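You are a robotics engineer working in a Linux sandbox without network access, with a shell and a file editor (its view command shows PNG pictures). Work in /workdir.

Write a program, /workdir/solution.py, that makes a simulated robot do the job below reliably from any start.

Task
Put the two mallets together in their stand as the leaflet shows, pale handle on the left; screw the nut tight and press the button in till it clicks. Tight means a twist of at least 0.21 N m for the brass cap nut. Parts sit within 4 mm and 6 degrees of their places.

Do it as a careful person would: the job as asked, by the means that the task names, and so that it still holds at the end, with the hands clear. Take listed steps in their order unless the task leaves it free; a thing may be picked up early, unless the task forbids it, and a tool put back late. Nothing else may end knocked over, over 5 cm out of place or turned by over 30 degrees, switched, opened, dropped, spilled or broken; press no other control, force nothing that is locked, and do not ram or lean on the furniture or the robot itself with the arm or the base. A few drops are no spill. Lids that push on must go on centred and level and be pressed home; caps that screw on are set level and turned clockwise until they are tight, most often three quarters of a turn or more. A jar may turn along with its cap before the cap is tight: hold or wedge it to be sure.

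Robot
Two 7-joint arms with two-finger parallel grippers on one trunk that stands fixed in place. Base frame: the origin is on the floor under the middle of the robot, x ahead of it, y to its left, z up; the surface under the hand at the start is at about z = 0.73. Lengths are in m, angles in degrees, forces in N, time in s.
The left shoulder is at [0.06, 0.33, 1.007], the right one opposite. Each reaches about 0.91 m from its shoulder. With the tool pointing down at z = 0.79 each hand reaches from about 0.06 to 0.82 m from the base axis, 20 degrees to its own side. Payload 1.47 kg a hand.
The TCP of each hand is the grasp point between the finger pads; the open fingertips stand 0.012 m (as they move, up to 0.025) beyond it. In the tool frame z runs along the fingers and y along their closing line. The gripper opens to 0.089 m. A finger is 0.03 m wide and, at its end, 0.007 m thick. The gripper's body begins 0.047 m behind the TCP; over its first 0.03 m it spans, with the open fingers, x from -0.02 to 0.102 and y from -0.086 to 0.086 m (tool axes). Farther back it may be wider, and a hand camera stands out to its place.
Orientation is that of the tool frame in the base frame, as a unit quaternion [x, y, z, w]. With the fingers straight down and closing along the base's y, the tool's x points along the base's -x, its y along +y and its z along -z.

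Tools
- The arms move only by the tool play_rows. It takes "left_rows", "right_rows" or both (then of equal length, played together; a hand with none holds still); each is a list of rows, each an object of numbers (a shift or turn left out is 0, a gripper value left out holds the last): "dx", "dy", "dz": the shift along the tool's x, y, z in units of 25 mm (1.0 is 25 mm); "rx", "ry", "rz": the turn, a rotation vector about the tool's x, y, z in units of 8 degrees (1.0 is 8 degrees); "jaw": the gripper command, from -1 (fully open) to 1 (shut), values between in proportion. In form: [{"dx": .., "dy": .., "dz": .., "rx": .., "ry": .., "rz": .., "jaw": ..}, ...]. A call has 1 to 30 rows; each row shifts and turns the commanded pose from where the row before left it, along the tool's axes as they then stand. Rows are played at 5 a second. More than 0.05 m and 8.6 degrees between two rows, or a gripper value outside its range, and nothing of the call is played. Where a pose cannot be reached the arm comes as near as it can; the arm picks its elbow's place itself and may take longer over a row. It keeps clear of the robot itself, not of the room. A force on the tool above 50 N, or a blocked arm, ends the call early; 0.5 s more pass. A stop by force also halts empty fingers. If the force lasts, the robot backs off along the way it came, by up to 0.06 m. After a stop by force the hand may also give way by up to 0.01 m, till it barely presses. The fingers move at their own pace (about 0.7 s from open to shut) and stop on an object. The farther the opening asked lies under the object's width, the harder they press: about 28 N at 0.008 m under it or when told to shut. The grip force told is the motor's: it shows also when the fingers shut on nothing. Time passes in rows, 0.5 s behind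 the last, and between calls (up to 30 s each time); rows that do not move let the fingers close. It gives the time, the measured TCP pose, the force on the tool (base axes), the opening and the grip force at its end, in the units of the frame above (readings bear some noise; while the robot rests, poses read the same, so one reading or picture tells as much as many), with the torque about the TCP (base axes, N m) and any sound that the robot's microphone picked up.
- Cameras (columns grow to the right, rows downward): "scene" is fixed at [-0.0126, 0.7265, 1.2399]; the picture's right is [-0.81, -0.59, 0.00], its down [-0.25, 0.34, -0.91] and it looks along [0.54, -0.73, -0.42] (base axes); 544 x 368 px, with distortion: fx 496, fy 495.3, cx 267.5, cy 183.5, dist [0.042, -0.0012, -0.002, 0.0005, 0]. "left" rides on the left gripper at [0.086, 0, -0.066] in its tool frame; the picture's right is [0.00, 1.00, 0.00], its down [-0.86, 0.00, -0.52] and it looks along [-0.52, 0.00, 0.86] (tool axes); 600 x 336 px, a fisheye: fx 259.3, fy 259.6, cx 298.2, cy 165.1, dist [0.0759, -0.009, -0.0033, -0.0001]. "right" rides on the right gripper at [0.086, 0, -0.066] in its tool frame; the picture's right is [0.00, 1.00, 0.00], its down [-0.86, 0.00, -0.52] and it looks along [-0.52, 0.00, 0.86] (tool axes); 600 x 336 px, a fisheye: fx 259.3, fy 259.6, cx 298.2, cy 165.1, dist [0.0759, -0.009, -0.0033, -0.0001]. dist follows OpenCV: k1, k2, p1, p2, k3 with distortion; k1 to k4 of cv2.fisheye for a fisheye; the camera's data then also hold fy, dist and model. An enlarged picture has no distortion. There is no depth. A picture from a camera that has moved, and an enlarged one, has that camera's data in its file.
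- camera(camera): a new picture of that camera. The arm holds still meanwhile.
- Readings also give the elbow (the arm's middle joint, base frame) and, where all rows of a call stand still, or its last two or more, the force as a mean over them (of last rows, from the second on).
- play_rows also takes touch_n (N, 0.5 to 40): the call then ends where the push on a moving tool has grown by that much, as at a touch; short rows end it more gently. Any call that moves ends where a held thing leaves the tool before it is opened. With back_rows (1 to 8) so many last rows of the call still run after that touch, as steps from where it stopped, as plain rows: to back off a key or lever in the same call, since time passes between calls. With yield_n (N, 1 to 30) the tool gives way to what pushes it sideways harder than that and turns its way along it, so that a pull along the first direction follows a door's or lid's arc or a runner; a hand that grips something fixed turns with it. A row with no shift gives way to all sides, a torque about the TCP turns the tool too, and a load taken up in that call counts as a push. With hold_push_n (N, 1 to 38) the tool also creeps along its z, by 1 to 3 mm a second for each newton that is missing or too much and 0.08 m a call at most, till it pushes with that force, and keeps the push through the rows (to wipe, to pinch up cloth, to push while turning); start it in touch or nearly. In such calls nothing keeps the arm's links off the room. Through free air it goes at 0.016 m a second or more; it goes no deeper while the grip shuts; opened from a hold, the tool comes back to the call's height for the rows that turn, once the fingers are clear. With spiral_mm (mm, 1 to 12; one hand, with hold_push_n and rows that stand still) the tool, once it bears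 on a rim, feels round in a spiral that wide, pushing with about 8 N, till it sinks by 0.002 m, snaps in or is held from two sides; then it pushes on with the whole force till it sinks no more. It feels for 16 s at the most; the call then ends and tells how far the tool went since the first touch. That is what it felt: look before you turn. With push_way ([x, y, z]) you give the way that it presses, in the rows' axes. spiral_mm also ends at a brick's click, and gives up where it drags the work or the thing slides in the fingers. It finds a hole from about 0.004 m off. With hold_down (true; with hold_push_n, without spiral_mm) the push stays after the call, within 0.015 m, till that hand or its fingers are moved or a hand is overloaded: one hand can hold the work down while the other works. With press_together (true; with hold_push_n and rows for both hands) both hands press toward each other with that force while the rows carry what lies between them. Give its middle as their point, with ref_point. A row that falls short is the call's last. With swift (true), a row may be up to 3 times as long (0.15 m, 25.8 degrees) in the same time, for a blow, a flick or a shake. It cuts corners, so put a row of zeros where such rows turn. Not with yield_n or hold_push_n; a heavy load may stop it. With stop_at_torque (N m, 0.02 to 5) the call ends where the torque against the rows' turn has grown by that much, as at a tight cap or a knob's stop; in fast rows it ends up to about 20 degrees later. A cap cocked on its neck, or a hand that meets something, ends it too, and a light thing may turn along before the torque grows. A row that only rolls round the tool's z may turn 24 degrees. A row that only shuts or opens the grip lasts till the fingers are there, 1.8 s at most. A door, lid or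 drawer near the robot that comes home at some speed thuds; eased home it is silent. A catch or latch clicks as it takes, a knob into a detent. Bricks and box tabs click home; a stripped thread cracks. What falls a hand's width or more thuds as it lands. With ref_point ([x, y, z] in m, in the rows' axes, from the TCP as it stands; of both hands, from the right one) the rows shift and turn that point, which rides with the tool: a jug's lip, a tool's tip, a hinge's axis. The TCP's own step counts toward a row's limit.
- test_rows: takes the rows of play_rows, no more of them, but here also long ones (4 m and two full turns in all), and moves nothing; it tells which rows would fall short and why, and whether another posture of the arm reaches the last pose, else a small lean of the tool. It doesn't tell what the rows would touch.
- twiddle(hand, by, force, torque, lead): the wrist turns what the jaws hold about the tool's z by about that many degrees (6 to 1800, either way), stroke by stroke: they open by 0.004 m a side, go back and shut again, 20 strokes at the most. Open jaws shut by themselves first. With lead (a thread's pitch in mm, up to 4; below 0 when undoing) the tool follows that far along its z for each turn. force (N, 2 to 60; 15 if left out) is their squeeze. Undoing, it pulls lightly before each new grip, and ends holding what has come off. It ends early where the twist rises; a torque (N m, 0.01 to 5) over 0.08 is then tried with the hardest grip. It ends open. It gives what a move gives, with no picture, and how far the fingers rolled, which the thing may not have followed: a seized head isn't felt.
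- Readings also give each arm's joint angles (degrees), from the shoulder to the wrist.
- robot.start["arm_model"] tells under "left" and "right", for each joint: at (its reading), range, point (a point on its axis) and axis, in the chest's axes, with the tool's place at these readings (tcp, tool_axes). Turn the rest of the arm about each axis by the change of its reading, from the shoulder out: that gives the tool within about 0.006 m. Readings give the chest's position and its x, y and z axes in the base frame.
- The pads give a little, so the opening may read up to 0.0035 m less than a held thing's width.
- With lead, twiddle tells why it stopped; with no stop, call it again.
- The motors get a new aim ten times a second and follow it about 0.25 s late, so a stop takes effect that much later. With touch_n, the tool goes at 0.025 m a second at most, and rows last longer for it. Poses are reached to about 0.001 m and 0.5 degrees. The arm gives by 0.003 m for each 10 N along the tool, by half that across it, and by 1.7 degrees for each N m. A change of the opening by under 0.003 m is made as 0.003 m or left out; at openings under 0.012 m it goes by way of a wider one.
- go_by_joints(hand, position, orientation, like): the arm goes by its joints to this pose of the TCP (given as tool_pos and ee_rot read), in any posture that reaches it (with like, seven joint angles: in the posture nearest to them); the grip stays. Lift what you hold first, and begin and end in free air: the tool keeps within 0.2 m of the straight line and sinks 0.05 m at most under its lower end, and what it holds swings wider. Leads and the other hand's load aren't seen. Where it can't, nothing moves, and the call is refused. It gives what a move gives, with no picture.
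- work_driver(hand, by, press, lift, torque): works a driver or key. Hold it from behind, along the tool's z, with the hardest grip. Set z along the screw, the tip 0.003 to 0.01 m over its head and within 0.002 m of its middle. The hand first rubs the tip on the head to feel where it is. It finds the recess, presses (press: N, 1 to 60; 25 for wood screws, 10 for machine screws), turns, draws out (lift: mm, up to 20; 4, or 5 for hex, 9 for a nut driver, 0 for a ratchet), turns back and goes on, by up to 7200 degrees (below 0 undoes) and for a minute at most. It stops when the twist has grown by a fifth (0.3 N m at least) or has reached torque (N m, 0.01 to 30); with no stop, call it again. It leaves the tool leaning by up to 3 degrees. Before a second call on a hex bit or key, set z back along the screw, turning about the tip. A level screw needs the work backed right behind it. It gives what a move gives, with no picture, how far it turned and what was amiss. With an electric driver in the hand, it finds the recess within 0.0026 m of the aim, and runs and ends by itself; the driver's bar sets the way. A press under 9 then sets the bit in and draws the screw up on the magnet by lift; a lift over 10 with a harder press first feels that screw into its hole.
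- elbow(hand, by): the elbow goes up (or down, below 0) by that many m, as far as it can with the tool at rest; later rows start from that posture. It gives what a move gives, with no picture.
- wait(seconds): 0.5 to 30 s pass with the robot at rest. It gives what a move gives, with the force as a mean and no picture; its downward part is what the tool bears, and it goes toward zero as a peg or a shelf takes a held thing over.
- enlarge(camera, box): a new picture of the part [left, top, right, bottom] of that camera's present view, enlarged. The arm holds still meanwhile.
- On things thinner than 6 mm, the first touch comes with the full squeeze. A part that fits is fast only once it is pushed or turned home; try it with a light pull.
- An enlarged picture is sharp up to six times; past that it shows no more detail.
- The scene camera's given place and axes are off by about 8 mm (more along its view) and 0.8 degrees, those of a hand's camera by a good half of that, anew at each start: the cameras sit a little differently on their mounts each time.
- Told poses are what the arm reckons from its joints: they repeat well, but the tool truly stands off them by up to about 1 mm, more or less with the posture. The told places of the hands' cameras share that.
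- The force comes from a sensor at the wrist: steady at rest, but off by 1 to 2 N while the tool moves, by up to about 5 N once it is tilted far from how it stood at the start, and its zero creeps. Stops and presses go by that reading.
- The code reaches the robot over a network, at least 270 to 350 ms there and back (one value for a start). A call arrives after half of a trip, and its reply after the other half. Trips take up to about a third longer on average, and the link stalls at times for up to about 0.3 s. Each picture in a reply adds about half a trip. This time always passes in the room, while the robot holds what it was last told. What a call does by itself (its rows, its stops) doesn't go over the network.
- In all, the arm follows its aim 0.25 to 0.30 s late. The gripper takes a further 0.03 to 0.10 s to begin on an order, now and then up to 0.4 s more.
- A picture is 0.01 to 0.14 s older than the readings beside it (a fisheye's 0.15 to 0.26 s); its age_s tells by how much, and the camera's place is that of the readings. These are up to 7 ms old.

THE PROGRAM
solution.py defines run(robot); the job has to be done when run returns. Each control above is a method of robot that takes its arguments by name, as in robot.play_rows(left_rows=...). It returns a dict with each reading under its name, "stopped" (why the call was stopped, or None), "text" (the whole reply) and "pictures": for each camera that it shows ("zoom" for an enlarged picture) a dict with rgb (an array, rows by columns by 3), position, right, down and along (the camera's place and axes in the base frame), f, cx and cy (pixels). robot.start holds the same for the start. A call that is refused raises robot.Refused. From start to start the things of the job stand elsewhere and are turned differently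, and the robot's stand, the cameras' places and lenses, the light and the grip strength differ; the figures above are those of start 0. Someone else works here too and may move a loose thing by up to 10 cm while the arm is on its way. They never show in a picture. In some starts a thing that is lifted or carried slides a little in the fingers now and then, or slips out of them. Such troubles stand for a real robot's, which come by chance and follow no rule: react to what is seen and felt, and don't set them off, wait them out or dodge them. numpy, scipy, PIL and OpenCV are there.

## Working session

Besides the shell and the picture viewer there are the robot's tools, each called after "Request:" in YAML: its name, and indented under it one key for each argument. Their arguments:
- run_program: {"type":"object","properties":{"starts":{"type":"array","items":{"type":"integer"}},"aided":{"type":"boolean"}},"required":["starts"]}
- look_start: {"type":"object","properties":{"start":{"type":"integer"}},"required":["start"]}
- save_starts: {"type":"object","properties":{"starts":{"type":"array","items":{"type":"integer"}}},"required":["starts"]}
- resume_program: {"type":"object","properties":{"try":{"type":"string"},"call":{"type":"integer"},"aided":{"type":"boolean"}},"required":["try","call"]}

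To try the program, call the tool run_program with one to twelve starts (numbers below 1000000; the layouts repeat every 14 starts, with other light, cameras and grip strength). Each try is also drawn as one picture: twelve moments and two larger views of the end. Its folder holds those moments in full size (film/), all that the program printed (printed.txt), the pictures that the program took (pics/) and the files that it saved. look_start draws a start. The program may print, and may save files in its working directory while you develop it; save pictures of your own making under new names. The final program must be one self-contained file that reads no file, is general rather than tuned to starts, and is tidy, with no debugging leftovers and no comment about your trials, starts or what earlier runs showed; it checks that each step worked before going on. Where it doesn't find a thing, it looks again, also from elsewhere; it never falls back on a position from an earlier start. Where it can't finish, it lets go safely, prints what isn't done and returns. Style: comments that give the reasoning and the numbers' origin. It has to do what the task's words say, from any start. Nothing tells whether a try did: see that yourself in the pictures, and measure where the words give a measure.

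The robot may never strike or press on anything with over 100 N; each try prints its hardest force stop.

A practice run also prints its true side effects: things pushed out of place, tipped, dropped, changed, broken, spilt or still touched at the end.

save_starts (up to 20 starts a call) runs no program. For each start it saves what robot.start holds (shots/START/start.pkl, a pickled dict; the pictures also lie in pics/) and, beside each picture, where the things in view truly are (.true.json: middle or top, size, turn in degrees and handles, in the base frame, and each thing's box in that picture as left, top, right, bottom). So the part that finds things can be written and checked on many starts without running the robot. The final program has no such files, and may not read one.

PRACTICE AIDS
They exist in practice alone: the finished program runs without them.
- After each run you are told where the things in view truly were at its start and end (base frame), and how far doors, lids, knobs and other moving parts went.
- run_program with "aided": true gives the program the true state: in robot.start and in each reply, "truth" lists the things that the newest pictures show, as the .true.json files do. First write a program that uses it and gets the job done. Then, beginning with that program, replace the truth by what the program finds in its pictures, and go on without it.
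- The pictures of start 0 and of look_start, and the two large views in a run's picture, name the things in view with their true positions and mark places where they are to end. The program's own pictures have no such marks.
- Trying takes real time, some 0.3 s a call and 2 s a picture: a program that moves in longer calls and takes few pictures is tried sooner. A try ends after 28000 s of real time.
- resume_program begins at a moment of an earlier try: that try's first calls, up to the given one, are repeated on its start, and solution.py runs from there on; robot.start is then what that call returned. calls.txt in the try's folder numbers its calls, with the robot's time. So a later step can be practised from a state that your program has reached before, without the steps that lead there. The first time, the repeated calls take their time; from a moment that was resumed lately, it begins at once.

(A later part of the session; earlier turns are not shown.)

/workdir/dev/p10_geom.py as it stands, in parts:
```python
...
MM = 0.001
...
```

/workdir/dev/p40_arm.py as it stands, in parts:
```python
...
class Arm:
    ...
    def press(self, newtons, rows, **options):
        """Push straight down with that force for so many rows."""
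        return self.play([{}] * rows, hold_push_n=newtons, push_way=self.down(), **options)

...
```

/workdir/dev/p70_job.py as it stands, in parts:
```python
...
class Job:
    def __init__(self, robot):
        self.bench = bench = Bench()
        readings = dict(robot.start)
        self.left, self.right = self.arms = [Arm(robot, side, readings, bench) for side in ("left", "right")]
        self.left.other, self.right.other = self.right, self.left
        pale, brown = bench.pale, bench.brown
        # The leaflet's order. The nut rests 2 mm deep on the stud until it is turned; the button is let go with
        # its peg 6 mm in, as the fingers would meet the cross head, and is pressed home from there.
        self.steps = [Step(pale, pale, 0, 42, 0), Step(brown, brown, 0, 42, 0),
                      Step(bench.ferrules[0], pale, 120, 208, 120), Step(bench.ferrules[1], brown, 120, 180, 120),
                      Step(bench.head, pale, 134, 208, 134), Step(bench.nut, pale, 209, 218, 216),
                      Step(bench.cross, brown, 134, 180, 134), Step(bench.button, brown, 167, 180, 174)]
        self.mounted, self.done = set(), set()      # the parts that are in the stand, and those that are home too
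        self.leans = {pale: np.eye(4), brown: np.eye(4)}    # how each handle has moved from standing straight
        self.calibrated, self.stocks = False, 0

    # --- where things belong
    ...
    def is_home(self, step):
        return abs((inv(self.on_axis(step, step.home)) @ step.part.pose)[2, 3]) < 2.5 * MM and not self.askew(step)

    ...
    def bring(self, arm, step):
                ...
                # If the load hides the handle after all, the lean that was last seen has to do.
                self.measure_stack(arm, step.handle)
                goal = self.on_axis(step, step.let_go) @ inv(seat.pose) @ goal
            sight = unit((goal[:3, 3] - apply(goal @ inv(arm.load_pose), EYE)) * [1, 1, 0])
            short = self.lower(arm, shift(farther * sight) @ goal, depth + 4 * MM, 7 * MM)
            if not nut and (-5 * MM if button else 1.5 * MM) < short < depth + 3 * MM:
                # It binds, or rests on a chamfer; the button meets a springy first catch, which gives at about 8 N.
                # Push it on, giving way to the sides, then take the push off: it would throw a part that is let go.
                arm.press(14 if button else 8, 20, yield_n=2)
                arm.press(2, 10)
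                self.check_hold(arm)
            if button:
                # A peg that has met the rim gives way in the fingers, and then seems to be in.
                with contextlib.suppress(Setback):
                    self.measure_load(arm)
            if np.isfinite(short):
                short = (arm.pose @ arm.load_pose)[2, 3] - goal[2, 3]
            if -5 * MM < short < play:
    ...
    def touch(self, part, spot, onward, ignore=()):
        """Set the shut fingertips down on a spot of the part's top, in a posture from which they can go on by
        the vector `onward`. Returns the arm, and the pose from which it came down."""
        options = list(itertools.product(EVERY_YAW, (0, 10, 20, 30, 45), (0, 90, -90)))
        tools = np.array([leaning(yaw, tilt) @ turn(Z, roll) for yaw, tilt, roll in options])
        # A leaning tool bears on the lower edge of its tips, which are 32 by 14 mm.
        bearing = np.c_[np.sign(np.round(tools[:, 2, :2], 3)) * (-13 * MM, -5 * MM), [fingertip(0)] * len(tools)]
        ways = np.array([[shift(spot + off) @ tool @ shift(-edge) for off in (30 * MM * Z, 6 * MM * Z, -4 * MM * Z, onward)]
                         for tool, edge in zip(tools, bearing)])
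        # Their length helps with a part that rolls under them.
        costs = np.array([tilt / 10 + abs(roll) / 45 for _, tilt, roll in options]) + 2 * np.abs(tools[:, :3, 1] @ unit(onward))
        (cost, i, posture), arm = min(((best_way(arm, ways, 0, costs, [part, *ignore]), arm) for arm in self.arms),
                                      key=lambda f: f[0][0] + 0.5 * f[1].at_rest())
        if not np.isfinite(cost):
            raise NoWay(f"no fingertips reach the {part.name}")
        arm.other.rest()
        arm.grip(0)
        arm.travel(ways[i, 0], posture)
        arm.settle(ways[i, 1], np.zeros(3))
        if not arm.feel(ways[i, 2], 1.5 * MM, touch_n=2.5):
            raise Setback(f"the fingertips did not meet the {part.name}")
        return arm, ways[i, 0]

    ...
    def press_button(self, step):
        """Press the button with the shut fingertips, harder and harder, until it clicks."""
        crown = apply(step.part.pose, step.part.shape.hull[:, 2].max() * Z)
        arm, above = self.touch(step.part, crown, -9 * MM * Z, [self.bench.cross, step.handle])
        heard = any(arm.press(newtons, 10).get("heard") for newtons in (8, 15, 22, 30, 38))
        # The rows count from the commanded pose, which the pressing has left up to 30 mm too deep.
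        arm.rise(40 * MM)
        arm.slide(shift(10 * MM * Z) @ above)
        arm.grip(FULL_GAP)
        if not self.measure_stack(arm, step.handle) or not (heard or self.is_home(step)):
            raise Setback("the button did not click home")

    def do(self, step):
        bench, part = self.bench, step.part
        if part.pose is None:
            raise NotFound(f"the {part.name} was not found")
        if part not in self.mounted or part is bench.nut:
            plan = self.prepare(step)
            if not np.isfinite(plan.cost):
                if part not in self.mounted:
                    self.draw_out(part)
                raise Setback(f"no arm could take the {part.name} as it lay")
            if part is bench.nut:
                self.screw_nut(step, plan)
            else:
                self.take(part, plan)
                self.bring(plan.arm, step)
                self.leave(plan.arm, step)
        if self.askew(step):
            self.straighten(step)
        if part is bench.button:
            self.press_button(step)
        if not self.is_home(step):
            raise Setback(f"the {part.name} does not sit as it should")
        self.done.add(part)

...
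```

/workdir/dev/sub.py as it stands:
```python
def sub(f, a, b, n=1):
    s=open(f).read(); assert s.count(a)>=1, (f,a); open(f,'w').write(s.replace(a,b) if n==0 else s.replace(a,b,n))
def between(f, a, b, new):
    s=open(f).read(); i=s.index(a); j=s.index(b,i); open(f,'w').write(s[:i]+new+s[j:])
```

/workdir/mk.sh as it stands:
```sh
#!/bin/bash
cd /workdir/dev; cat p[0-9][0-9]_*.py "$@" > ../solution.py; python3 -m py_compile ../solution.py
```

```bash
cd /workdir; grep -n "SETBACK\|EVENT" runs/041_start151/log.txt | cut -c1-200; awk '/> do first ferrule/{p=1} p' runs/041_start151/log.txt | cut -c1-230 | head -30
```

```text
90:[49 131s cpu60] < SETBACK reach_for the cross head is not where it was seen
258:[137 358s cpu169]    EVENT play_rows right [0.6653 0.2195 1.0048] thud, thud stopped in row 2 (right hand): the held thing left the tool; the comma
260:[137 358s cpu169] < SETBACK lower the first ferrule slipped out of the fingers
263:[138 359s cpu169]    EVENT wait right [0.6651 0.2198 1.0052] thud, thud 
372:[194 518s cpu264] < SETBACK do the second ferrule was not found
451:[238 615s cpu314] < SETBACK do the second ferrule was not found
521:[273 723s cpu378] < SETBACK do the second ferrule was not found
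595:[312 848s cpu455] < SETBACK do the second ferrule was not found
[116 306s cpu155] > do first ferrule
[116 306s cpu155] > prepare first ferrule
[116 306s cpu165] < prepare plan(3.65 right tilt 45 at [-16.9  -0.   26.9])
[116 306s cpu165] > take first ferrule plan(3.65 right tilt 45 at [-16.9  -0.   26.9])
[116 306s cpu165] > reach_for first ferrule plan(3.65 right tilt 45 at [-16.9  -0.   26.9])
[117 320s cpu166]    go_by_joints left {} [0.4709 0.2799 1.0168] (array([ 24., -14.,  -3., 127., -31.,  70.,  62.]),) F [0.0, 0.7, 0.5] M [-0.12, 0.01, -0.01] gap 0.0355 0.0   
[118 323s cpu166]    go_by_joints left {} [0.3592 0.3603 1.06  ] (array([ -5., -53.,  -2., 149.,   1.,  64.,  -6.]),) F [0.4, 0.1, 0.3] M [0.0, 0.08, 0.0] gap 0.0355 0.1   
[119 324s cpu166]    play_rows right {'right_rows': 1} [ 0.3606 -0.3595  1.0602]  F [0.1, 0.5, -0.5] M [-0.09, 0.0, -0.04] gap 0.0461 0.2   
[120 328s cpu166]    go_by_joints right {} [ 0.5054 -0.2541  1.0211] (array([ 17.,  -4.,   1., 113., -19.,  74.,  63.]),) F [-0.5, 0.4, -0.2] M [-0.05, -0.07, 0.0] gap 0.0461 0.1   
[121 330s cpu166]    go_by_joints right {} [ 0.5659 -0.0509  0.8417] (array([ 45.,  46.,  -2.,  78., -38.,  84., 132.]),) F [0.0, 0.4, -0.5] M [-0.08, -0.02, -0.02] gap 0.0461 0.1   
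[122 330s cpu166]    enlarge right {'box': [236, 190, 336, 290]}
[122 330s cpu166]    EXAMINE first ferrule mark 1.50 (c0.65 e0.87) moved [0.2 0.1 0.2] 
[123 332s cpu166]    play_rows right {'right_rows': 1, 'touch_n': 12} [ 0.566  -0.0498  0.8404]  F [-0.1, 0.1, -0.3] M [-0.03, -0.04, 0.0] gap 0.0461 0.0   
[124 335s cpu166]    play_rows right {'right_rows': 3, 'touch_n': 5} [ 0.5665 -0.0495  0.7812]  F [-0.5, 0.4, -0.4] M [-0.07, -0.06, 0.03] gap 0.0461 0.1   
[125 337s cpu166]    play_rows right {'right_rows': 1, 'touch_n': 12} [ 0.5663 -0.0494  0.7817]  F [-0.1, 0.1, -0.4] M [-0.04, -0.03, 0.0] gap 0.0461 0.1   
[126 338s cpu166]    play_rows right {'right_rows': 1, 'touch_n': 12} [ 0.5662 -0.0506  0.7808]  F [0.0, 0.2, -0.4] M [-0.05, -0.02, -0.02] gap 0.0461 0.1   
[127 339s cpu166]    play_rows right {'right_rows': 1, 'touch_n': 12} [ 0.5668 -0.0496  0.7809]  F [-0.2, 0.0, -0.5] M [-0.04, -0.04, 0.01] gap 0.0461 0.0   
[128 340s cpu166]    play_rows right {'right_rows': 1, 'touch_n': 12} [ 0.566  -0.0497  0.782 ]  F [-0.4, 0.3, -0.6] M [-0.08, -0.07, 0.03] gap 0.0461 0.1   
[128 340s cpu166] < reach_for [ 0.5663 -0.0501  0.8412]
[129 342s cpu166]    play_rows right {'right_rows': 1} [ 0.5664 -0.0507  0.7816]  F [0.1, -0.2, -0.3] M [-0.02, -0.04, -0.01] gap 0.0307 27.7   
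[130 345s cpu166]    play_rows right {'right_rows': 3, 'touch_n': 12} [ 0.5659 -0.0496  0.841 ]  F [0.1, -0.1, -0.9] M [-0.03, -0.02, -0.02] gap 0.0307 27.2   
[130 345s cpu166] > bring right first ferrule
[130 345s cpu166] > present right seat(first ferrule [0.6754 0.2307 0.8573])
[131 347s cpu167]    go_by_joints right {} [ 0.578  -0.0379  0.9195] (array([ 46.,  38.,  -3.,  77., -37.,  84., 131.]),) F [-0.6, 0.1, -0.4] M [-0.01, -0.05, 0.02] gap 0.0307 27.5   
[132 351s cpu167]    go_by_joints right {} [0.6436 0.199  0.9979] (array([39., 38.,  4., 80., -1., 18., -3.]),) F [-0.2, -0.2, -0.4] M [-0.02, 0.05, -0.02] gap 0.0307 26.7   
[132 351s cpu167] > measure_load right
[133 351s cpu167]    enlarge right {'box': [229, 193, 333, 297]}
[133 351s cpu167]    LOAD first ferrule mark 1.48 (c0.68 e0.80) [-5.7 -0.7  4.4  0.1  1.6  0. ] 1 
[134 353s cpu167]    go_by_joints right {} [0.6454 0.1999 1.005 ] (array([39., 38.,  4., 76., -1., 23., -3.]),) F [0.2, 0.0, -0.5] M [-0.04, 0.09, -0.01] gap 0.0307 26.9   
[134 353s cpu167] > measure_load right
```

```bash
cd /workdir; awk '/> bring .* button/{p=1} p' runs/041_start156/log.txt | grep -v "go_by\|enlarge" | cut -c1-210 | head -70
```

```text
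[259 803s cpu177] > bring right button
[259 803s cpu177] > present right seat(button [ 0.6736 -0.041   0.9129])
[261 807s cpu178] > measure_load right
[262 807s cpu178]    LOAD button mark 1.02 (c0.33 e0.80) [ 2.   1.3 -0.9 -0.  -0.2 -0. ] 1 
[262 807s cpu178] < present [ 0.6735 -0.0411  0.9129]
[262 807s cpu178] > measure_stack right brown handle
[263 807s cpu180]    STACK brown handle True mark 1.50 (c0.86 e0.65) [ 0.6 -0.8  1.  -0.2 -0.3  0.1] [0.46 0.   0.65] [] lean [-0.23  0.23] 
[263 807s cpu180] > lower right [ 0.6738 -0.0404  0.9126] 0.0100 0.0070
[264 814s cpu180]    play_rows right {'right_rows': 2, 'touch_n': 12} [ 0.6732 -0.0412  0.9681]  F [-0.1, 0.0, 0.0] M [-0.02, -0.01, 0.0] gap 0.028 27.9   
[265 815s cpu180]    play_rows right {'right_rows': 1, 'touch_n': 12} [ 0.6734 -0.038   0.9591]  F [0.0, -0.1, -0.2] M [0.0, 0.01, 0.0] gap 0.028 28.1   
[266 816s cpu180]    play_rows right {'right_rows': 1, 'touch_n': 12} [ 0.6735 -0.0382  0.9596]  F [0.1, -0.3, -0.1] M [0.03, 0.0, 0.0] gap 0.028 28.0   
[267 817s cpu180]    play_rows right {'right_rows': 1, 'touch_n': 12} [ 0.6724 -0.0383  0.9581]  F [-0.2, -0.1, -0.1] M [0.02, -0.03, 0.0] gap 0.028 27.5   
[268 818s cpu180]    play_rows right {'right_rows': 1, 'touch_n': 12} [ 0.674  -0.039   0.9595]  F [-0.3, -0.2, 0.0] M [0.02, -0.03, 0.01] gap 0.028 27.8   
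[269 819s cpu180]    play_rows right {'right_rows': 1, 'touch_n': 12} [ 0.673  -0.0375  0.9584]  F [0.1, 0.4, 0.2] M [-0.04, 0.02, -0.02] gap 0.028 27.9   
[270 822s cpu180]    play_rows right {'right_rows': 9, 'touch_n': 4} [ 0.6732 -0.0393  0.9498]  F [0.1, -0.2, 0.7] M [0.02, -0.02, 0.01] gap 0.028 27.3 stopped in row 8 (right hand): the force on the tool chang
[270 822s cpu180] < lower 0.0009
[271 827s cpu180]    EVENT play_rows right [ 0.6748 -0.0385  0.9449] snap 
[271 827s cpu180]    play_rows right {'right_rows': 20, 'hold_push_n': 14, 'yield_n': 2} [ 0.6748 -0.0385  0.9449]  F [-1.4, -1.1, 13.3] M [-0.09, 0.07, 0.01] gap 0.028 28.2  snap 
[272 830s cpu180]    play_rows right {'right_rows': 10, 'hold_push_n': 2} [ 0.6738 -0.039   0.9448]  F [-0.2, -0.3, 2.5] M [0.04, -0.06, 0.0] gap 0.028 27.6   
[272 830s cpu180] > measure_load right
[273 830s cpu181]    LOAD button mark 1.06 (c0.30 e0.94) [-0.9 -1.5  0.2 -0.2  0.  -0. ] 1 
[273 830s cpu181] > leave right button
[274 832s cpu181]    play_rows right {'right_rows': 1} [ 0.6731 -0.0389  0.9433]  F [-0.3, -0.1, 0.7] M [0.02, -0.03, 0.01] gap 0.0416 0.0   
[275 835s cpu181]    play_rows right {'right_rows': 3, 'touch_n': 12} [ 0.6736 -0.0389  0.9917]  F [-0.3, -0.2, -0.1] M [0.02, -0.04, 0.0] gap 0.0416 0.1   
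[275 835s cpu181] > measure_stack right brown handle
[276 835s cpu189]    STACK brown handle True mark 1.35 (c0.59 e0.77) [ 0.1 -0.9  0.7 -0.4 -0.   0.2] [0.53 0.   0.53] [2.] lean [0.03 0.47] 
[276 835s cpu189] > press_button button
[276 835s cpu189] > touch button [ 0.674  -0.0397  0.9323] [-0.    -0.    -0.009] (cross head, brown handle)
[277 847s cpu191]    play_rows right {'right_rows': 1} [ 0.6737 -0.0389  0.9913]  F [-0.1, -0.2, -0.2] M [0.02, -0.02, -0.01] gap 0.0 15.1   
[279 851s cpu191]    play_rows right {'right_rows': 2, 'touch_n': 12} [ 0.6809 -0.0353  0.9647]  F [-0.2, -0.4, -0.2] M [0.05, -0.03, 0.0] gap 0.0 15.9   
[280 852s cpu191]    play_rows right {'right_rows': 1, 'touch_n': 12} [ 0.6821 -0.0361  0.9641]  F [-0.1, -0.3, 0.1] M [0.03, -0.01, -0.01] gap 0.0 15.9   
[281 853s cpu191]    play_rows right {'right_rows': 1, 'touch_n': 12} [ 0.6811 -0.0356  0.9658]  F [0.0, -0.1, 0.1] M [0.01, 0.0, -0.01] gap 0.0 15.6   
[282 854s cpu191]    play_rows right {'right_rows': 1, 'touch_n': 12} [ 0.6806 -0.0348  0.9643]  F [0.0, -0.2, 0.0] M [0.01, 0.0, -0.01] gap 0.0 15.5   
[283 857s cpu191]    play_rows right {'right_rows': 7, 'touch_n': 2.5} [ 0.6811 -0.0357  0.9559]  F [-0.2, -0.2, 0.7] M [0.02, -0.01, 0.0] gap 0.0 17.8   
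[283 857s cpu191] < SETBACK touch the fingertips did not meet the button
[283 857s cpu191] > attempt
[283 857s cpu191] > free_hands
[284 859s cpu191]    wait right {'seconds': 1} [ 0.6812 -0.0357  0.9559]  F [-0.1, -0.3, 0.4] M [0.02, 0.0, 0.0] gap 0.0 15.4   
[284 859s cpu191] > withdraw left
[284 859s cpu191] > withdraw right
[285 860s cpu191]    play_rows right {'right_rows': 1} [ 0.6813 -0.0354  0.9555]  F [-0.1, -0.2, -0.1] M [0.02, -0.01, 0.01] gap 0.028 0.1   
[286 862s cpu191]    play_rows right {'right_rows': 2, 'touch_n': 12} [ 0.6815 -0.0354  0.9755]  F [0.1, -0.5, -0.2] M [0.06, 0.02, 0.0] gap 0.028 0.0   
[286 862s cpu191] > inspect
[289 868s cpu191]    play_rows left {'left_rows': 1} [0.3597 0.3602 1.0603]  F [0.0, -0.1, 0.2] M [0.02, 0.0, -0.02] gap 0.0888 0.0   
[292 874s cpu191]    play_rows left {'left_rows': 2} [0.556  0.0137 1.0842]  F [0.6, -1.1, -0.3] M [0.01, -0.01, 0.1] gap 0.0888 0.0   
[293 876s cpu191]    play_rows left {'left_rows': 6} [0.5212 0.0202 0.9592]  F [1.1, -0.5, -0.8] M [0.01, -0.13, 0.05] gap 0.0888 0.2   
[293 876s cpu191] > measure_stack left pale handle
[294 876s cpu193]    STACK pale handle True mark 1.13 (c0.61 e0.52) [0.1 0.7 0.1 0.3 0.1 0. ] [0.68 0.79 0.76] [0.2] lean [ 0.11 -0.31] 
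[294 876s cpu193] > measure_stack left brown handle
[295 876s cpu200]    STACK brown handle True mark 1.45 (c0.82 e0.64) [ 2.   1.4 -1.5  0.3  0.1  0.6] [0.49 0.57 0.48] [1.2] lean [ 0.1  -0.27] 
[295 876s cpu200] > do button
[295 876s cpu200] > press_button button
[295 876s cpu200] > touch button [ 0.6761 -0.0395  0.9293] [-0.    -0.    -0.009] (cross head, brown handle)
[299 897s cpu202]    play_rows right {'right_rows': 1} [ 0.3596 -0.36    1.0598]  F [-0.1, -0.4, 0.0] M [0.05, -0.01, 0.01] gap 0.0 22.7   
[302 904s cpu203]    play_rows right {'right_rows': 2, 'touch_n': 12} [ 0.6827 -0.0361  0.9627]  F [0.0, -0.5, 0.0] M [0.06, 0.0, 0.0] gap 0.0 22.7   
[303 906s cpu203]    play_rows right {'right_rows': 1, 'touch_n': 12} [ 0.6841 -0.0341  0.9608]  F [0.0, -0.5, 0.0] M [0.07, 0.01, 0.0] gap 0.0 22.7   
[304 907s cpu203]    play_rows right {'right_rows': 1, 'touch_n': 12} [ 0.6837 -0.0358  0.9617]  F [-0.1, -0.3, 0.0] M [0.04, -0.02, 0.0] gap 0.0 22.6   
[305 908s cpu203]    play_rows right {'right_rows': 1, 'touch_n': 12} [ 0.6824 -0.0351  0.9631]  F [-0.2, -0.2, 0.0] M [0.02, -0.02, -0.01] gap 0.0 23.4   
[306 910s cpu203]    play_rows right {'right_rows': 8, 'touch_n': 2.5} [ 0.6839 -0.0355  0.9562]  F [-0.3, -0.3, 0.9] M [0.02, 0.01, -0.01] gap 0.0 22.5 stopped in row 8 (right hand): the force on the tool chan
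[306 910s cpu203] < touch (right, [ 0.6834 -0.0353  0.9861])
[307 913s cpu203]    play_rows right {'right_rows': 10, 'hold_push_n': 8} [ 0.6847 -0.035   0.9561]  F [-0.5, -0.5, 7.5] M [-0.01, 0.07, 0.0] gap 0.0 22.0   
[308 916s cpu203]    play_rows right {'right_rows': 10, 'hold_push_n': 15} [ 0.6859 -0.0346  0.9553]  F [-1.2, -0.9, 15.4] M [-0.05, 0.15, 0.0] gap 0.0 21.6   
[309 919s cpu203]    play_rows right {'right_rows': 10, 'hold_push_n': 22} [ 0.6865 -0.0343  0.955 ]  F [-1.4, -0.9, 21.2] M [-0.11, 0.21, -0.01] gap 0.0 22.4   
[310 922s cpu203]    play_rows right {'right_rows': 10, 'hold_push_n': 30} [ 0.6873 -0.034   0.9552]  F [-1.3, -1.0, 29.9] M [-0.15, 0.29, 0.0] gap 0.0 22.1   
[311 926s cpu203]    play_rows right {'right_rows': 10, 'hold_push_n': 38} [ 0.6895 -0.0325  0.9558]  F [0.0, -0.6, 0.5] M [0.08, 0.0, 0.01] gap 0.0 22.6 stopped in row 10 (right hand): the arm was blocked; the
[312 928s cpu203]    play_rows right {'right_rows': 3, 'touch_n': 12} [ 0.69   -0.0332  0.9939]  F [-0.3, -0.3, 0.0] M [0.03, -0.04, -0.01] gap 0.0 22.5   
[313 930s cpu203]    play_rows right {'right_rows': 2, 'touch_n': 12} [ 0.6835 -0.0349  0.9969]  F [-0.3, -0.3, -0.2] M [0.05, -0.04, 0.0] gap 0.0 22.9   
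[314 931s cpu203]    play_rows right {'right_rows': 1} [ 0.6834 -0.0351  0.9964]  F [-0.3, -0.3, 0.0] M [0.04, -0.04, -0.01] gap 0.0888 0.0   
[314 931s cpu203] > measure_stack right brown handle
[315 931s cpu209]    STACK brown handle True mark 1.34 (c0.66 e0.68) [-0.  -1.2  0.6 -0.1 -0.2  0.5] [0.75 0.   0.51] [0.4] lean [-0.13  0.17] 
```

```bash
cd /workdir; awk '/> do first ferrule/{p=1} p' runs/041_start151/log.txt | cut -c1-230 | sed -n 30,48p; for s in 149 155 157; do echo == $s; grep -n "SETBACK\|EVENT\|LOAD" runs/041_start$s/log.txt | cut -c1-200; done
```

```text
[134 353s cpu167] > measure_load right
[135 353s cpu167]    enlarge right {'box': [230, 195, 330, 295]}
[135 353s cpu168]    LOAD first ferrule mark 1.48 (c0.72 e0.76) [ 0.4  0.6 -0.7  0.1 -0.1  0.1] 1 
[135 353s cpu168] < present [0.6754 0.2307 0.8573]
[135 353s cpu168] > measure_stack right pale handle
[136 353s cpu168]    enlarge right {'box': [232, 128, 332, 228]}
[136 353s cpu169]    STACK pale handle True mark 1.41 (c0.79 e0.63) [-0.5  0.5  0.1  0.1 -0.1 -0. ] [0.63] [] lean [-0.08 -0.1 ] 
[136 353s cpu169] > lower right [0.6745 0.2302 0.8578] 0.0920 0.0070
[137 358s cpu169]    EVENT play_rows right [0.6653 0.2195 1.0048] thud, thud stopped in row 2 (right hand): the held thing left the tool; the comma
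[137 358s cpu169]    play_rows right {'right_rows': 2, 'touch_n': 12} [0.6653 0.2195 1.0048]  F [0.4, 0.3, 0.3] M [-0.08, 0.12, -0.02] gap 0.0198 0.0 stopped in row 2 (right hand): the held thing left the tool; the commanded pose 
[137 358s cpu169] < SETBACK lower the first ferrule slipped out of the fingers
[137 358s cpu169] > attempt
[137 358s cpu169] > free_hands
[138 359s cpu169]    EVENT wait right [0.6651 0.2198 1.0052] thud, thud 
[138 359s cpu169]    wait right {'seconds': 1} [0.6651 0.2198 1.0052]  F [0.2, 0.1, 0.5] M [-0.07, 0.11, -0.01] gap 0.0 21.4  thud, thud 
[138 359s cpu169] > withdraw left
[138 359s cpu169] > withdraw right
[139 361s cpu169]    play_rows right {'right_rows': 1} [0.6651 0.2198 1.0052]  F [0.1, 0.1, 0.4] M [-0.06, 0.1, -0.01] gap 0.0282 0.1   
[139 361s cpu169] > inspect
== 149
104:[55 147s cpu64]    LOAD pale handle mark 1.27 (c0.76 e0.53) [-5.8  0.3  1.4  0.   4.6  0.4] 55 
108:[57 153s cpu67]    LOAD pale handle mark 1.34 (c0.80 e0.56) [ 1.1 -0.8 -0.1  0.   0.   0.1] 55 
145:[81 203s cpu71]    EVENT play_rows left [0.5894 0.2594 0.8159] None stopped in row 3 (left hand): the held thing left the tool; the comman
147:[81 203s cpu71] < SETBACK take the brown handle slipped out of the fingers
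226:[121 321s cpu131]    LOAD brown handle mark 1.28 (c0.69 e0.59) [-2.2 -0.5 -0.5  0.   0.5  0.1] 55 
267:[144 381s cpu148]    LOAD first ferrule mark 1.47 (c0.64 e0.85) [-1.1 -0.3  1.7 -0.1  0.5 -0.1] 1 
308:[166 431s cpu155]    LOAD second ferrule mark 1.36 (c0.57 e0.81) [-0.2  0.2 -0.4 -0.2 -0.1 -0. ] 1 
349:[188 480s cpu165]    LOAD dark head mark 1.09 (c0.47 e0.63) [ 0.3  0.3 -0.1 -0.5  0.4  0. ] 55 
391:[210 536s cpu180]    LOAD cap nut mark 1.36 (c0.67 e0.70) [-0.  -0.1  0.4 -0.1 -1.3 -0. ] 55 
425:[232 584s cpu185]    LOAD cap nut mark 1.40 (c0.65 e0.75) [ 0.4 -0.1  0.1 -0.3 -1.3 -0. ] 1 
443:[244 607s cpu186]    LOAD cap nut mark 1.38 (c0.64 e0.74) [ 0.   0.  -0.2  0.   0.   0. ] 1 
482:[267 815s cpu196] < SETBACK reach_for the cross head is not where it was seen
556:[304 923s cpu243]    EVENT play_rows right [ 0.7987 -0.3279  0.8308] None stopped in row 4 (right hand): the held thing left the tool; the comma
558:[304 923s cpu243] < SETBACK take the cross head slipped out of the fingers
644:[347 1070s cpu323]    LOAD cross head mark 1.29 (c0.66 e0.63) [-0.3 -0.1 -0.2 -0.1 -0.7  0.3] 55 
674:[364 1113s cpu331]    LOAD cross head mark 1.21 (c0.70 e0.52) [-0.1 -0.5 -0.1 -0.2  0.3 -0.3] 55 
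718:[389 1167s cpu340]    LOAD button mark 1.08 (c0.38 e0.77) [-0.3 -0.2 -0.2  0.2 -0.8  0. ] 1 
732:[396 1184s cpu342]    LOAD button mark 1.27 (c0.52 e0.77) [0.3 0.2 0.  0.2 0.7 0. ] 1 
749:[407 1212s cpu349]    EVENT play_rows right [ 0.6266 -0.0393  0.9544] snap 
== 155
103:[54 139s cpu66]    LOAD pale handle mark 1.41 (c0.78 e0.63) [-1.  -0.1 -1.1 -0.  -0.1  0. ] 55 
138:[71 188s cpu81]    LOAD brown handle mark 1.32 (c0.69 e0.63) [-2.   0.1 -1.9 -0.  -1.8  0.1] 55 
190:[105 274s cpu102]    LOAD first ferrule mark 1.53 (c0.66 e0.89) [ 0.8 -0.2  0.1  0.   0.9  0. ] 1 
229:[125 322s cpu109]    LOAD second ferrule mark 1.42 (c0.66 e0.77) [ 0.5 -0.2 -0.4  0.   0.4  0. ] 1 
266:[143 362s cpu121]    LOAD dark head mark 1.20 (c0.54 e0.67) [ 0.6 -0.1  0.6  0.1  0.1 -0. ] 55 
311:[169 417s cpu130]    LOAD cap nut mark 1.36 (c0.63 e0.73) [ 1.5  1.3 -0.2 -0.2 -1.2 -0. ] 1 
329:[181 442s cpu133]    LOAD cap nut mark 1.39 (c0.64 e0.75) [-0.8 -0.6  0.3 -0.  -0.  -0. ] 1 
378:[214 704s cpu147]    EVENT play_rows right [ 0.6988 -0.0582  0.8123] None stopped in row 4 (right hand): the held thing left the tool; the comma
380:[214 704s cpu147] < SETBACK take the cross head slipped out of the fingers
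460:[253 812s cpu204]    LOAD cross head mark 1.32 (c0.70 e0.63) [-0.9 -0.1  0.7 -0.1  0.   0.1] 55 
503:[277 872s cpu218]    LOAD button mark 1.04 (c0.31 e0.87) [ 0.3  0.2  0.1 -0.1 -0.1 -0. ] 1 
519:[286 892s cpu221]    LOAD button mark 1.30 (c0.44 e0.94) [ 0.2  0.1 -0.6 -0.2 -0.7 -0.1] 1 
534:[295 920s cpu231]    EVENT play_rows right [0.6271 0.0102 0.9554] snap 
== 157
103:[54 137s cpu65]    LOAD pale handle mark 1.40 (c0.74 e0.66) [-1.2  0.1 -2.1  0.   0.2  0.3] 55 
145:[78 199s cpu86]    LOAD brown handle mark 1.15 (c0.55 e0.60) [-1.3 -0.  -0.8 -0.   0.1 -0. ] 55 
193:[108 282s cpu109]    LOAD first ferrule mark 1.46 (c0.61 e0.87) [ 0.3 -0.6  0.9  0.1  0.6  0.1] 1 
229:[129 326s cpu115]    EVENT play_rows right [ 0.5297 -0.1826  0.8296] None stopped in row 3 (right hand): the held thing left the tool; the comma
231:[129 326s cpu115] < SETBACK take the second ferrule slipped out of the fingers
305:[167 416s cpu150]    EVENT play_rows right [ 0.5295 -0.1825  0.8041] None stopped in row 2 (right hand): the held thing left the tool; the comma
307:[167 416s cpu150] < SETBACK take the second ferrule slipped out of the fingers
383:[203 503s cpu185]    LOAD second ferrule mark 1.49 (c0.66 e0.84) [ 0.6  0.2 -0.6 -0.1 -0.  -0. ] 1 
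424:[225 551s cpu195]    LOAD dark head mark 1.06 (c0.41 e0.68) [-0.6  0.7  1.6 -0.5 -0.1 -0.1] 55 
466:[247 604s cpu210]    LOAD cap nut mark 1.16 (c0.71 e0.47) [ 1.1  0.1 -0.7  1.1  1.  -0. ] 55 
497:[266 645s cpu215]    LOAD cap nut mark 1.36 (c0.63 e0.73) [-0.4  1.4  0.4 -0.1 -1.   0. ] 1 
515:[278 666s cpu218]    LOAD cap nut mark 1.39 (c0.65 e0.75) [-0.4 -0.8 -1.2 -0.  -0.1  0. ] 1 
568:[311 902s cpu235]    LOAD cross head mark 1.15 (c0.67 e0.50) [-0.7 -0.1 -0.2 -0.1 -0.2  0.2] 55 
613:[337 960s cpu248]    LOAD button mark 1.17 (c0.39 e0.87) [ 0.1  0.4  0.2 -0.3 -0.9 -0. ] 1 
627:[344 977s cpu250]    LOAD button mark 1.41 (c0.55 e0.89) [ 0.1 -0.1  0.3 -0.1 -0.4 -0. ] 1 
642:[353 1005s cpu260]    EVENT play_rows right [0.627  0.0097 0.9547] snap 
```

View /workdir/runs/041_start151/film.png

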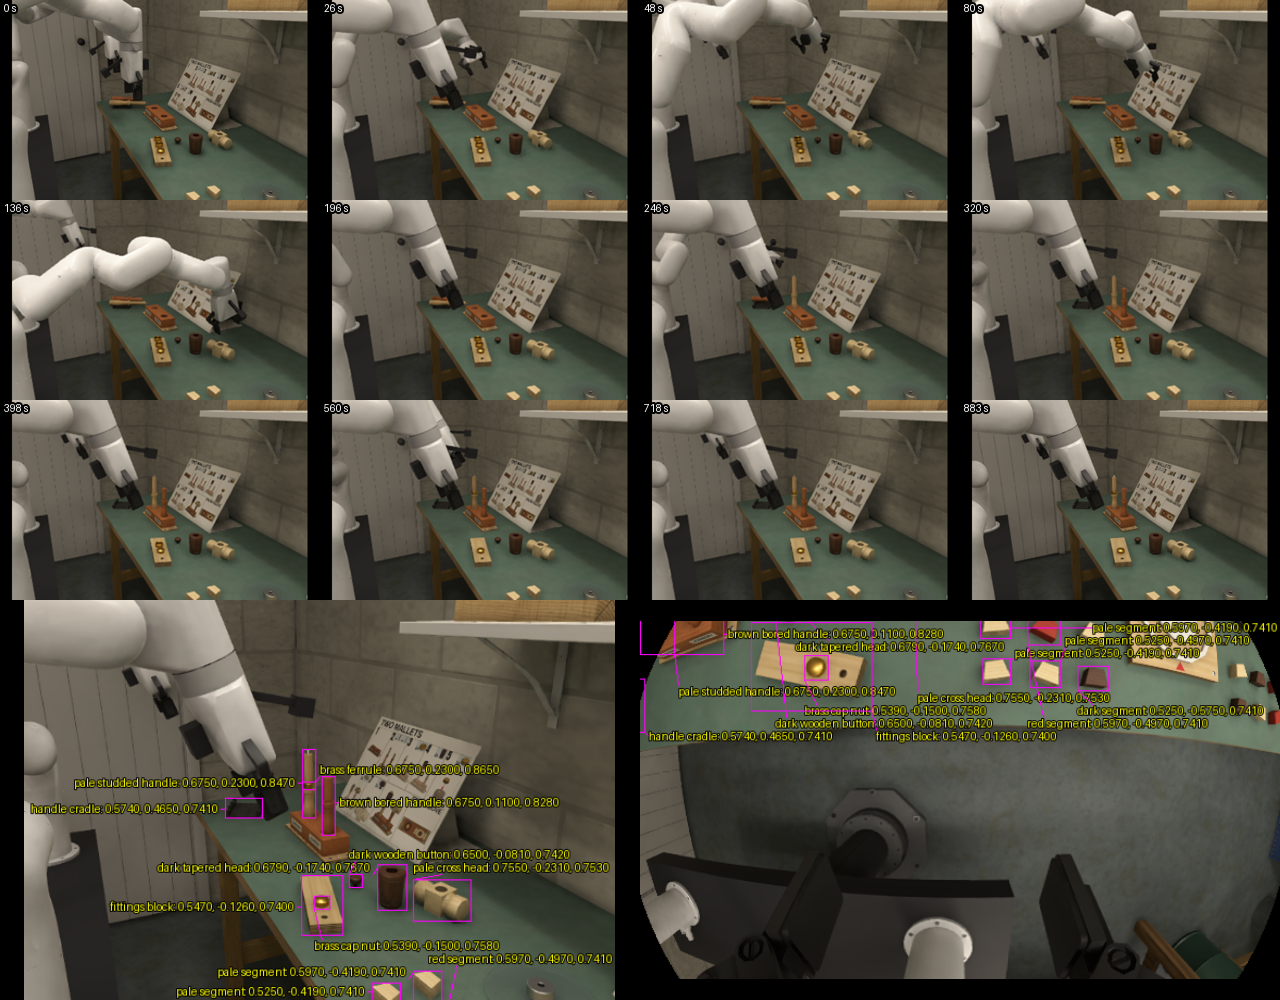

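```bash
cd /workdir/runs; for d in 02[1-9]_* 03[0-5]_* 041_*; do [ -f $d/log.txt ] || continue; n=$(grep -c "slipped out" $d/log.txt); e=$(grep -h "Not done\|Both mallets" $d/printed.txt | cut -c1-40); echo "$d $e :: $(grep -B2 'SETBACK.*slipped out' $d/log.txt | grep 'EVENT\|SETBACK' | sed -E 's/.*EVENT [a-z_]+ [a-z]+ \[ *([-0-9.]+) +([-0-9.]+) +([-0-9.]+) *\].*/z\3/; s/.*SETBACK ([a-z_]+) the (.*) slipped.*/\1:\2;/' | tr '\n' ' ' | cut -c1-250)"; done
```

```text
021_start1 Both mallets stand assembled; the nut is :: 
021_start12 Both mallets stand assembled; the nut is :: 
024_start2 Both mallets stand assembled; the nut is :: 
024_start3 Both mallets stand assembled; the nut is :: 
024_start4 Both mallets stand assembled; the nut is :: 
024_start5 Not done: dark head, cap nut, cross head :: 
025_start0 Both mallets stand assembled; the nut is :: z0.8403 take:first ferrule; 
025_start10 Both mallets stand assembled; the nut is :: 
025_start11 Both mallets stand assembled; the nut is :: z0.8376 take:cap nut; 
025_start13 Both mallets stand assembled; the nut is :: 
025_start6 Not done: button. :: z1.0186 present:button; 
025_start7 Both mallets stand assembled; the nut is :: z0.8381 present:first ferrule; 
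025_start8 Both mallets stand assembled; the nut is :: z0.8591 take:dark head; z0.9527 present:cap nut; z0.9702 present:cap nut; z0.989 present:cap nut; z0.8291 take:cross head; 
025_start9 Both mallets stand assembled; the nut is :: 
026_start14 Not done: second ferrule, dark head, cap :: z0.8341 take:brown handle; 
026_start15 Both mallets stand assembled; the nut is :: 
026_start16 Not done: pale handle, brown handle, fir :: 
026_start17 Not done: cap nut, cross head, button. :: z0.9431 present:cap nut; 
026_start18 Not done: dark head, cap nut, cross head :: 
026_start20 Not done: dark head, cap nut, cross head :: 
029_start28 Both mallets stand assembled; the nut is :: 
029_start30 Not done: second ferrule, dark head, cap :: z0.8341 take:brown handle; z0.8406 take:second ferrule; z0.9602 present:second ferrule; 
030_start30  :: 
031_start30 Both mallets stand assembled; the nut is :: z0.8164 take:cap nut; z0.8283 take:cross head; z0.9037 present:cross head; z0.9104 present:cross head; 
032_start31 Both mallets stand assembled; the nut is :: 
032_start32 Both mallets stand assembled; the nut is :: 
032_start33 Both mallets stand assembled; the nut is :: z0.8577 take:dark head; z0.8687 present:cap nut; 
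032_start34 Both mallets stand assembled; the nut is :: 
032_start35 Both mallets stand assembled; the nut is :: z0.8345 take:brown handle; 
032_start36 Both mallets stand assembled; the nut is :: z0.8349 take:brown handle; z0.8293 take:cross head; z0.8318 present:cross head; 
032_start37 Both mallets stand assembled; the nut is :: 
032_start38 Both mallets stand assembled; the nut is :: 
035_start140 Both mallets stand assembled; the nut is :: 
035_start141 Both mallets stand assembled; the nut is :: 
035_start142 Both mallets stand assembled; the nut is :: 
035_start143 Not done: button. :: 
035_start144 Both mallets stand assembled; the nut is :: 
035_start145 Both mallets stand assembled; the nut is :: z0.8473 present:cap nut; z0.9953 present:cap nut; 
035_start146 Both mallets stand assembled; the nut is :: z0.8289 take:button; z0.8414 take:first ferrule; z0.9436 put_back:button; z0.8633 put_back:button; 
035_start147 Both mallets stand assembled; the nut is :: z0.8382 take:cap nut; 
041_start148 Both mallets stand assembled; the nut is :: 
041_start149 Both mallets stand assembled; the nut is :: z0.8159 take:brown handle; z0.8308 take:cross head; 
041_start150 Both mallets stand assembled; the nut is :: 
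041_start151 Not done: second ferrule, dark head, cap :: z1.0048 lower:first ferrule; 
041_start152 Both mallets stand assembled; the nut is :: 
041_start153 Both mallets stand assembled; the nut is :: 
041_start154 Both mallets stand assembled; the nut is :: 
041_start155 Both mallets stand assembled; the nut is :: z0.8123 take:cross head; 
041_start156 Both mallets stand assembled; the nut is :: 
041_start157 Both mallets stand assembled; the nut is :: z0.8296 take:second ferrule; z0.8041 take:second ferrule; 
```

```bash
cd /workdir/dev; cat > /tmp/e.py <<'EOF'
from sub import *
f='p70_job.py'
sub(f, '''        self.calibrated, self.stocks = False, 0
''', '''        self.calibrated, self.clicked, self.stocks = False, False, 0
''')
sub(f, '''                arm.press(14 if button else 8, 20, yield_n=2)
''', '''                heard = arm.press(14 if button else 8, 20, yield_n=2).get("heard")
                self.clicked = button and bool(heard)
''')
sub(f, '''for off in (30 * MM * Z, 6 * MM * Z, -4 * MM * Z, onward)]''', '''for off in (30 * MM * Z, 6 * MM * Z, -6 * MM * Z, onward)]''')
sub(f, '''        heard = any(arm.press(newtons, 10).get("heard") for newtons in (8, 15, 22, 30, 38))
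''', '''        self.clicked = any(arm.press(newtons, 10).get("heard") for newtons in (8, 15, 22, 30, 38))
''')
sub(f, '''not (heard or self.is_home(step)):''', '''not (self.clicked or self.is_home(step)):''')
sub(f, '''        if part is bench.button:
            self.press_button(step)
''', '''        # A button that goes easily has clicked home while it was still held.
        if part is bench.button and not (self.clicked and self.is_home(step)):
            self.press_button(step)
''')
EOF
PYTHONPATH=. python3 /tmp/e.py; ../mk.sh d_log.py
```

```text
(no output)
```

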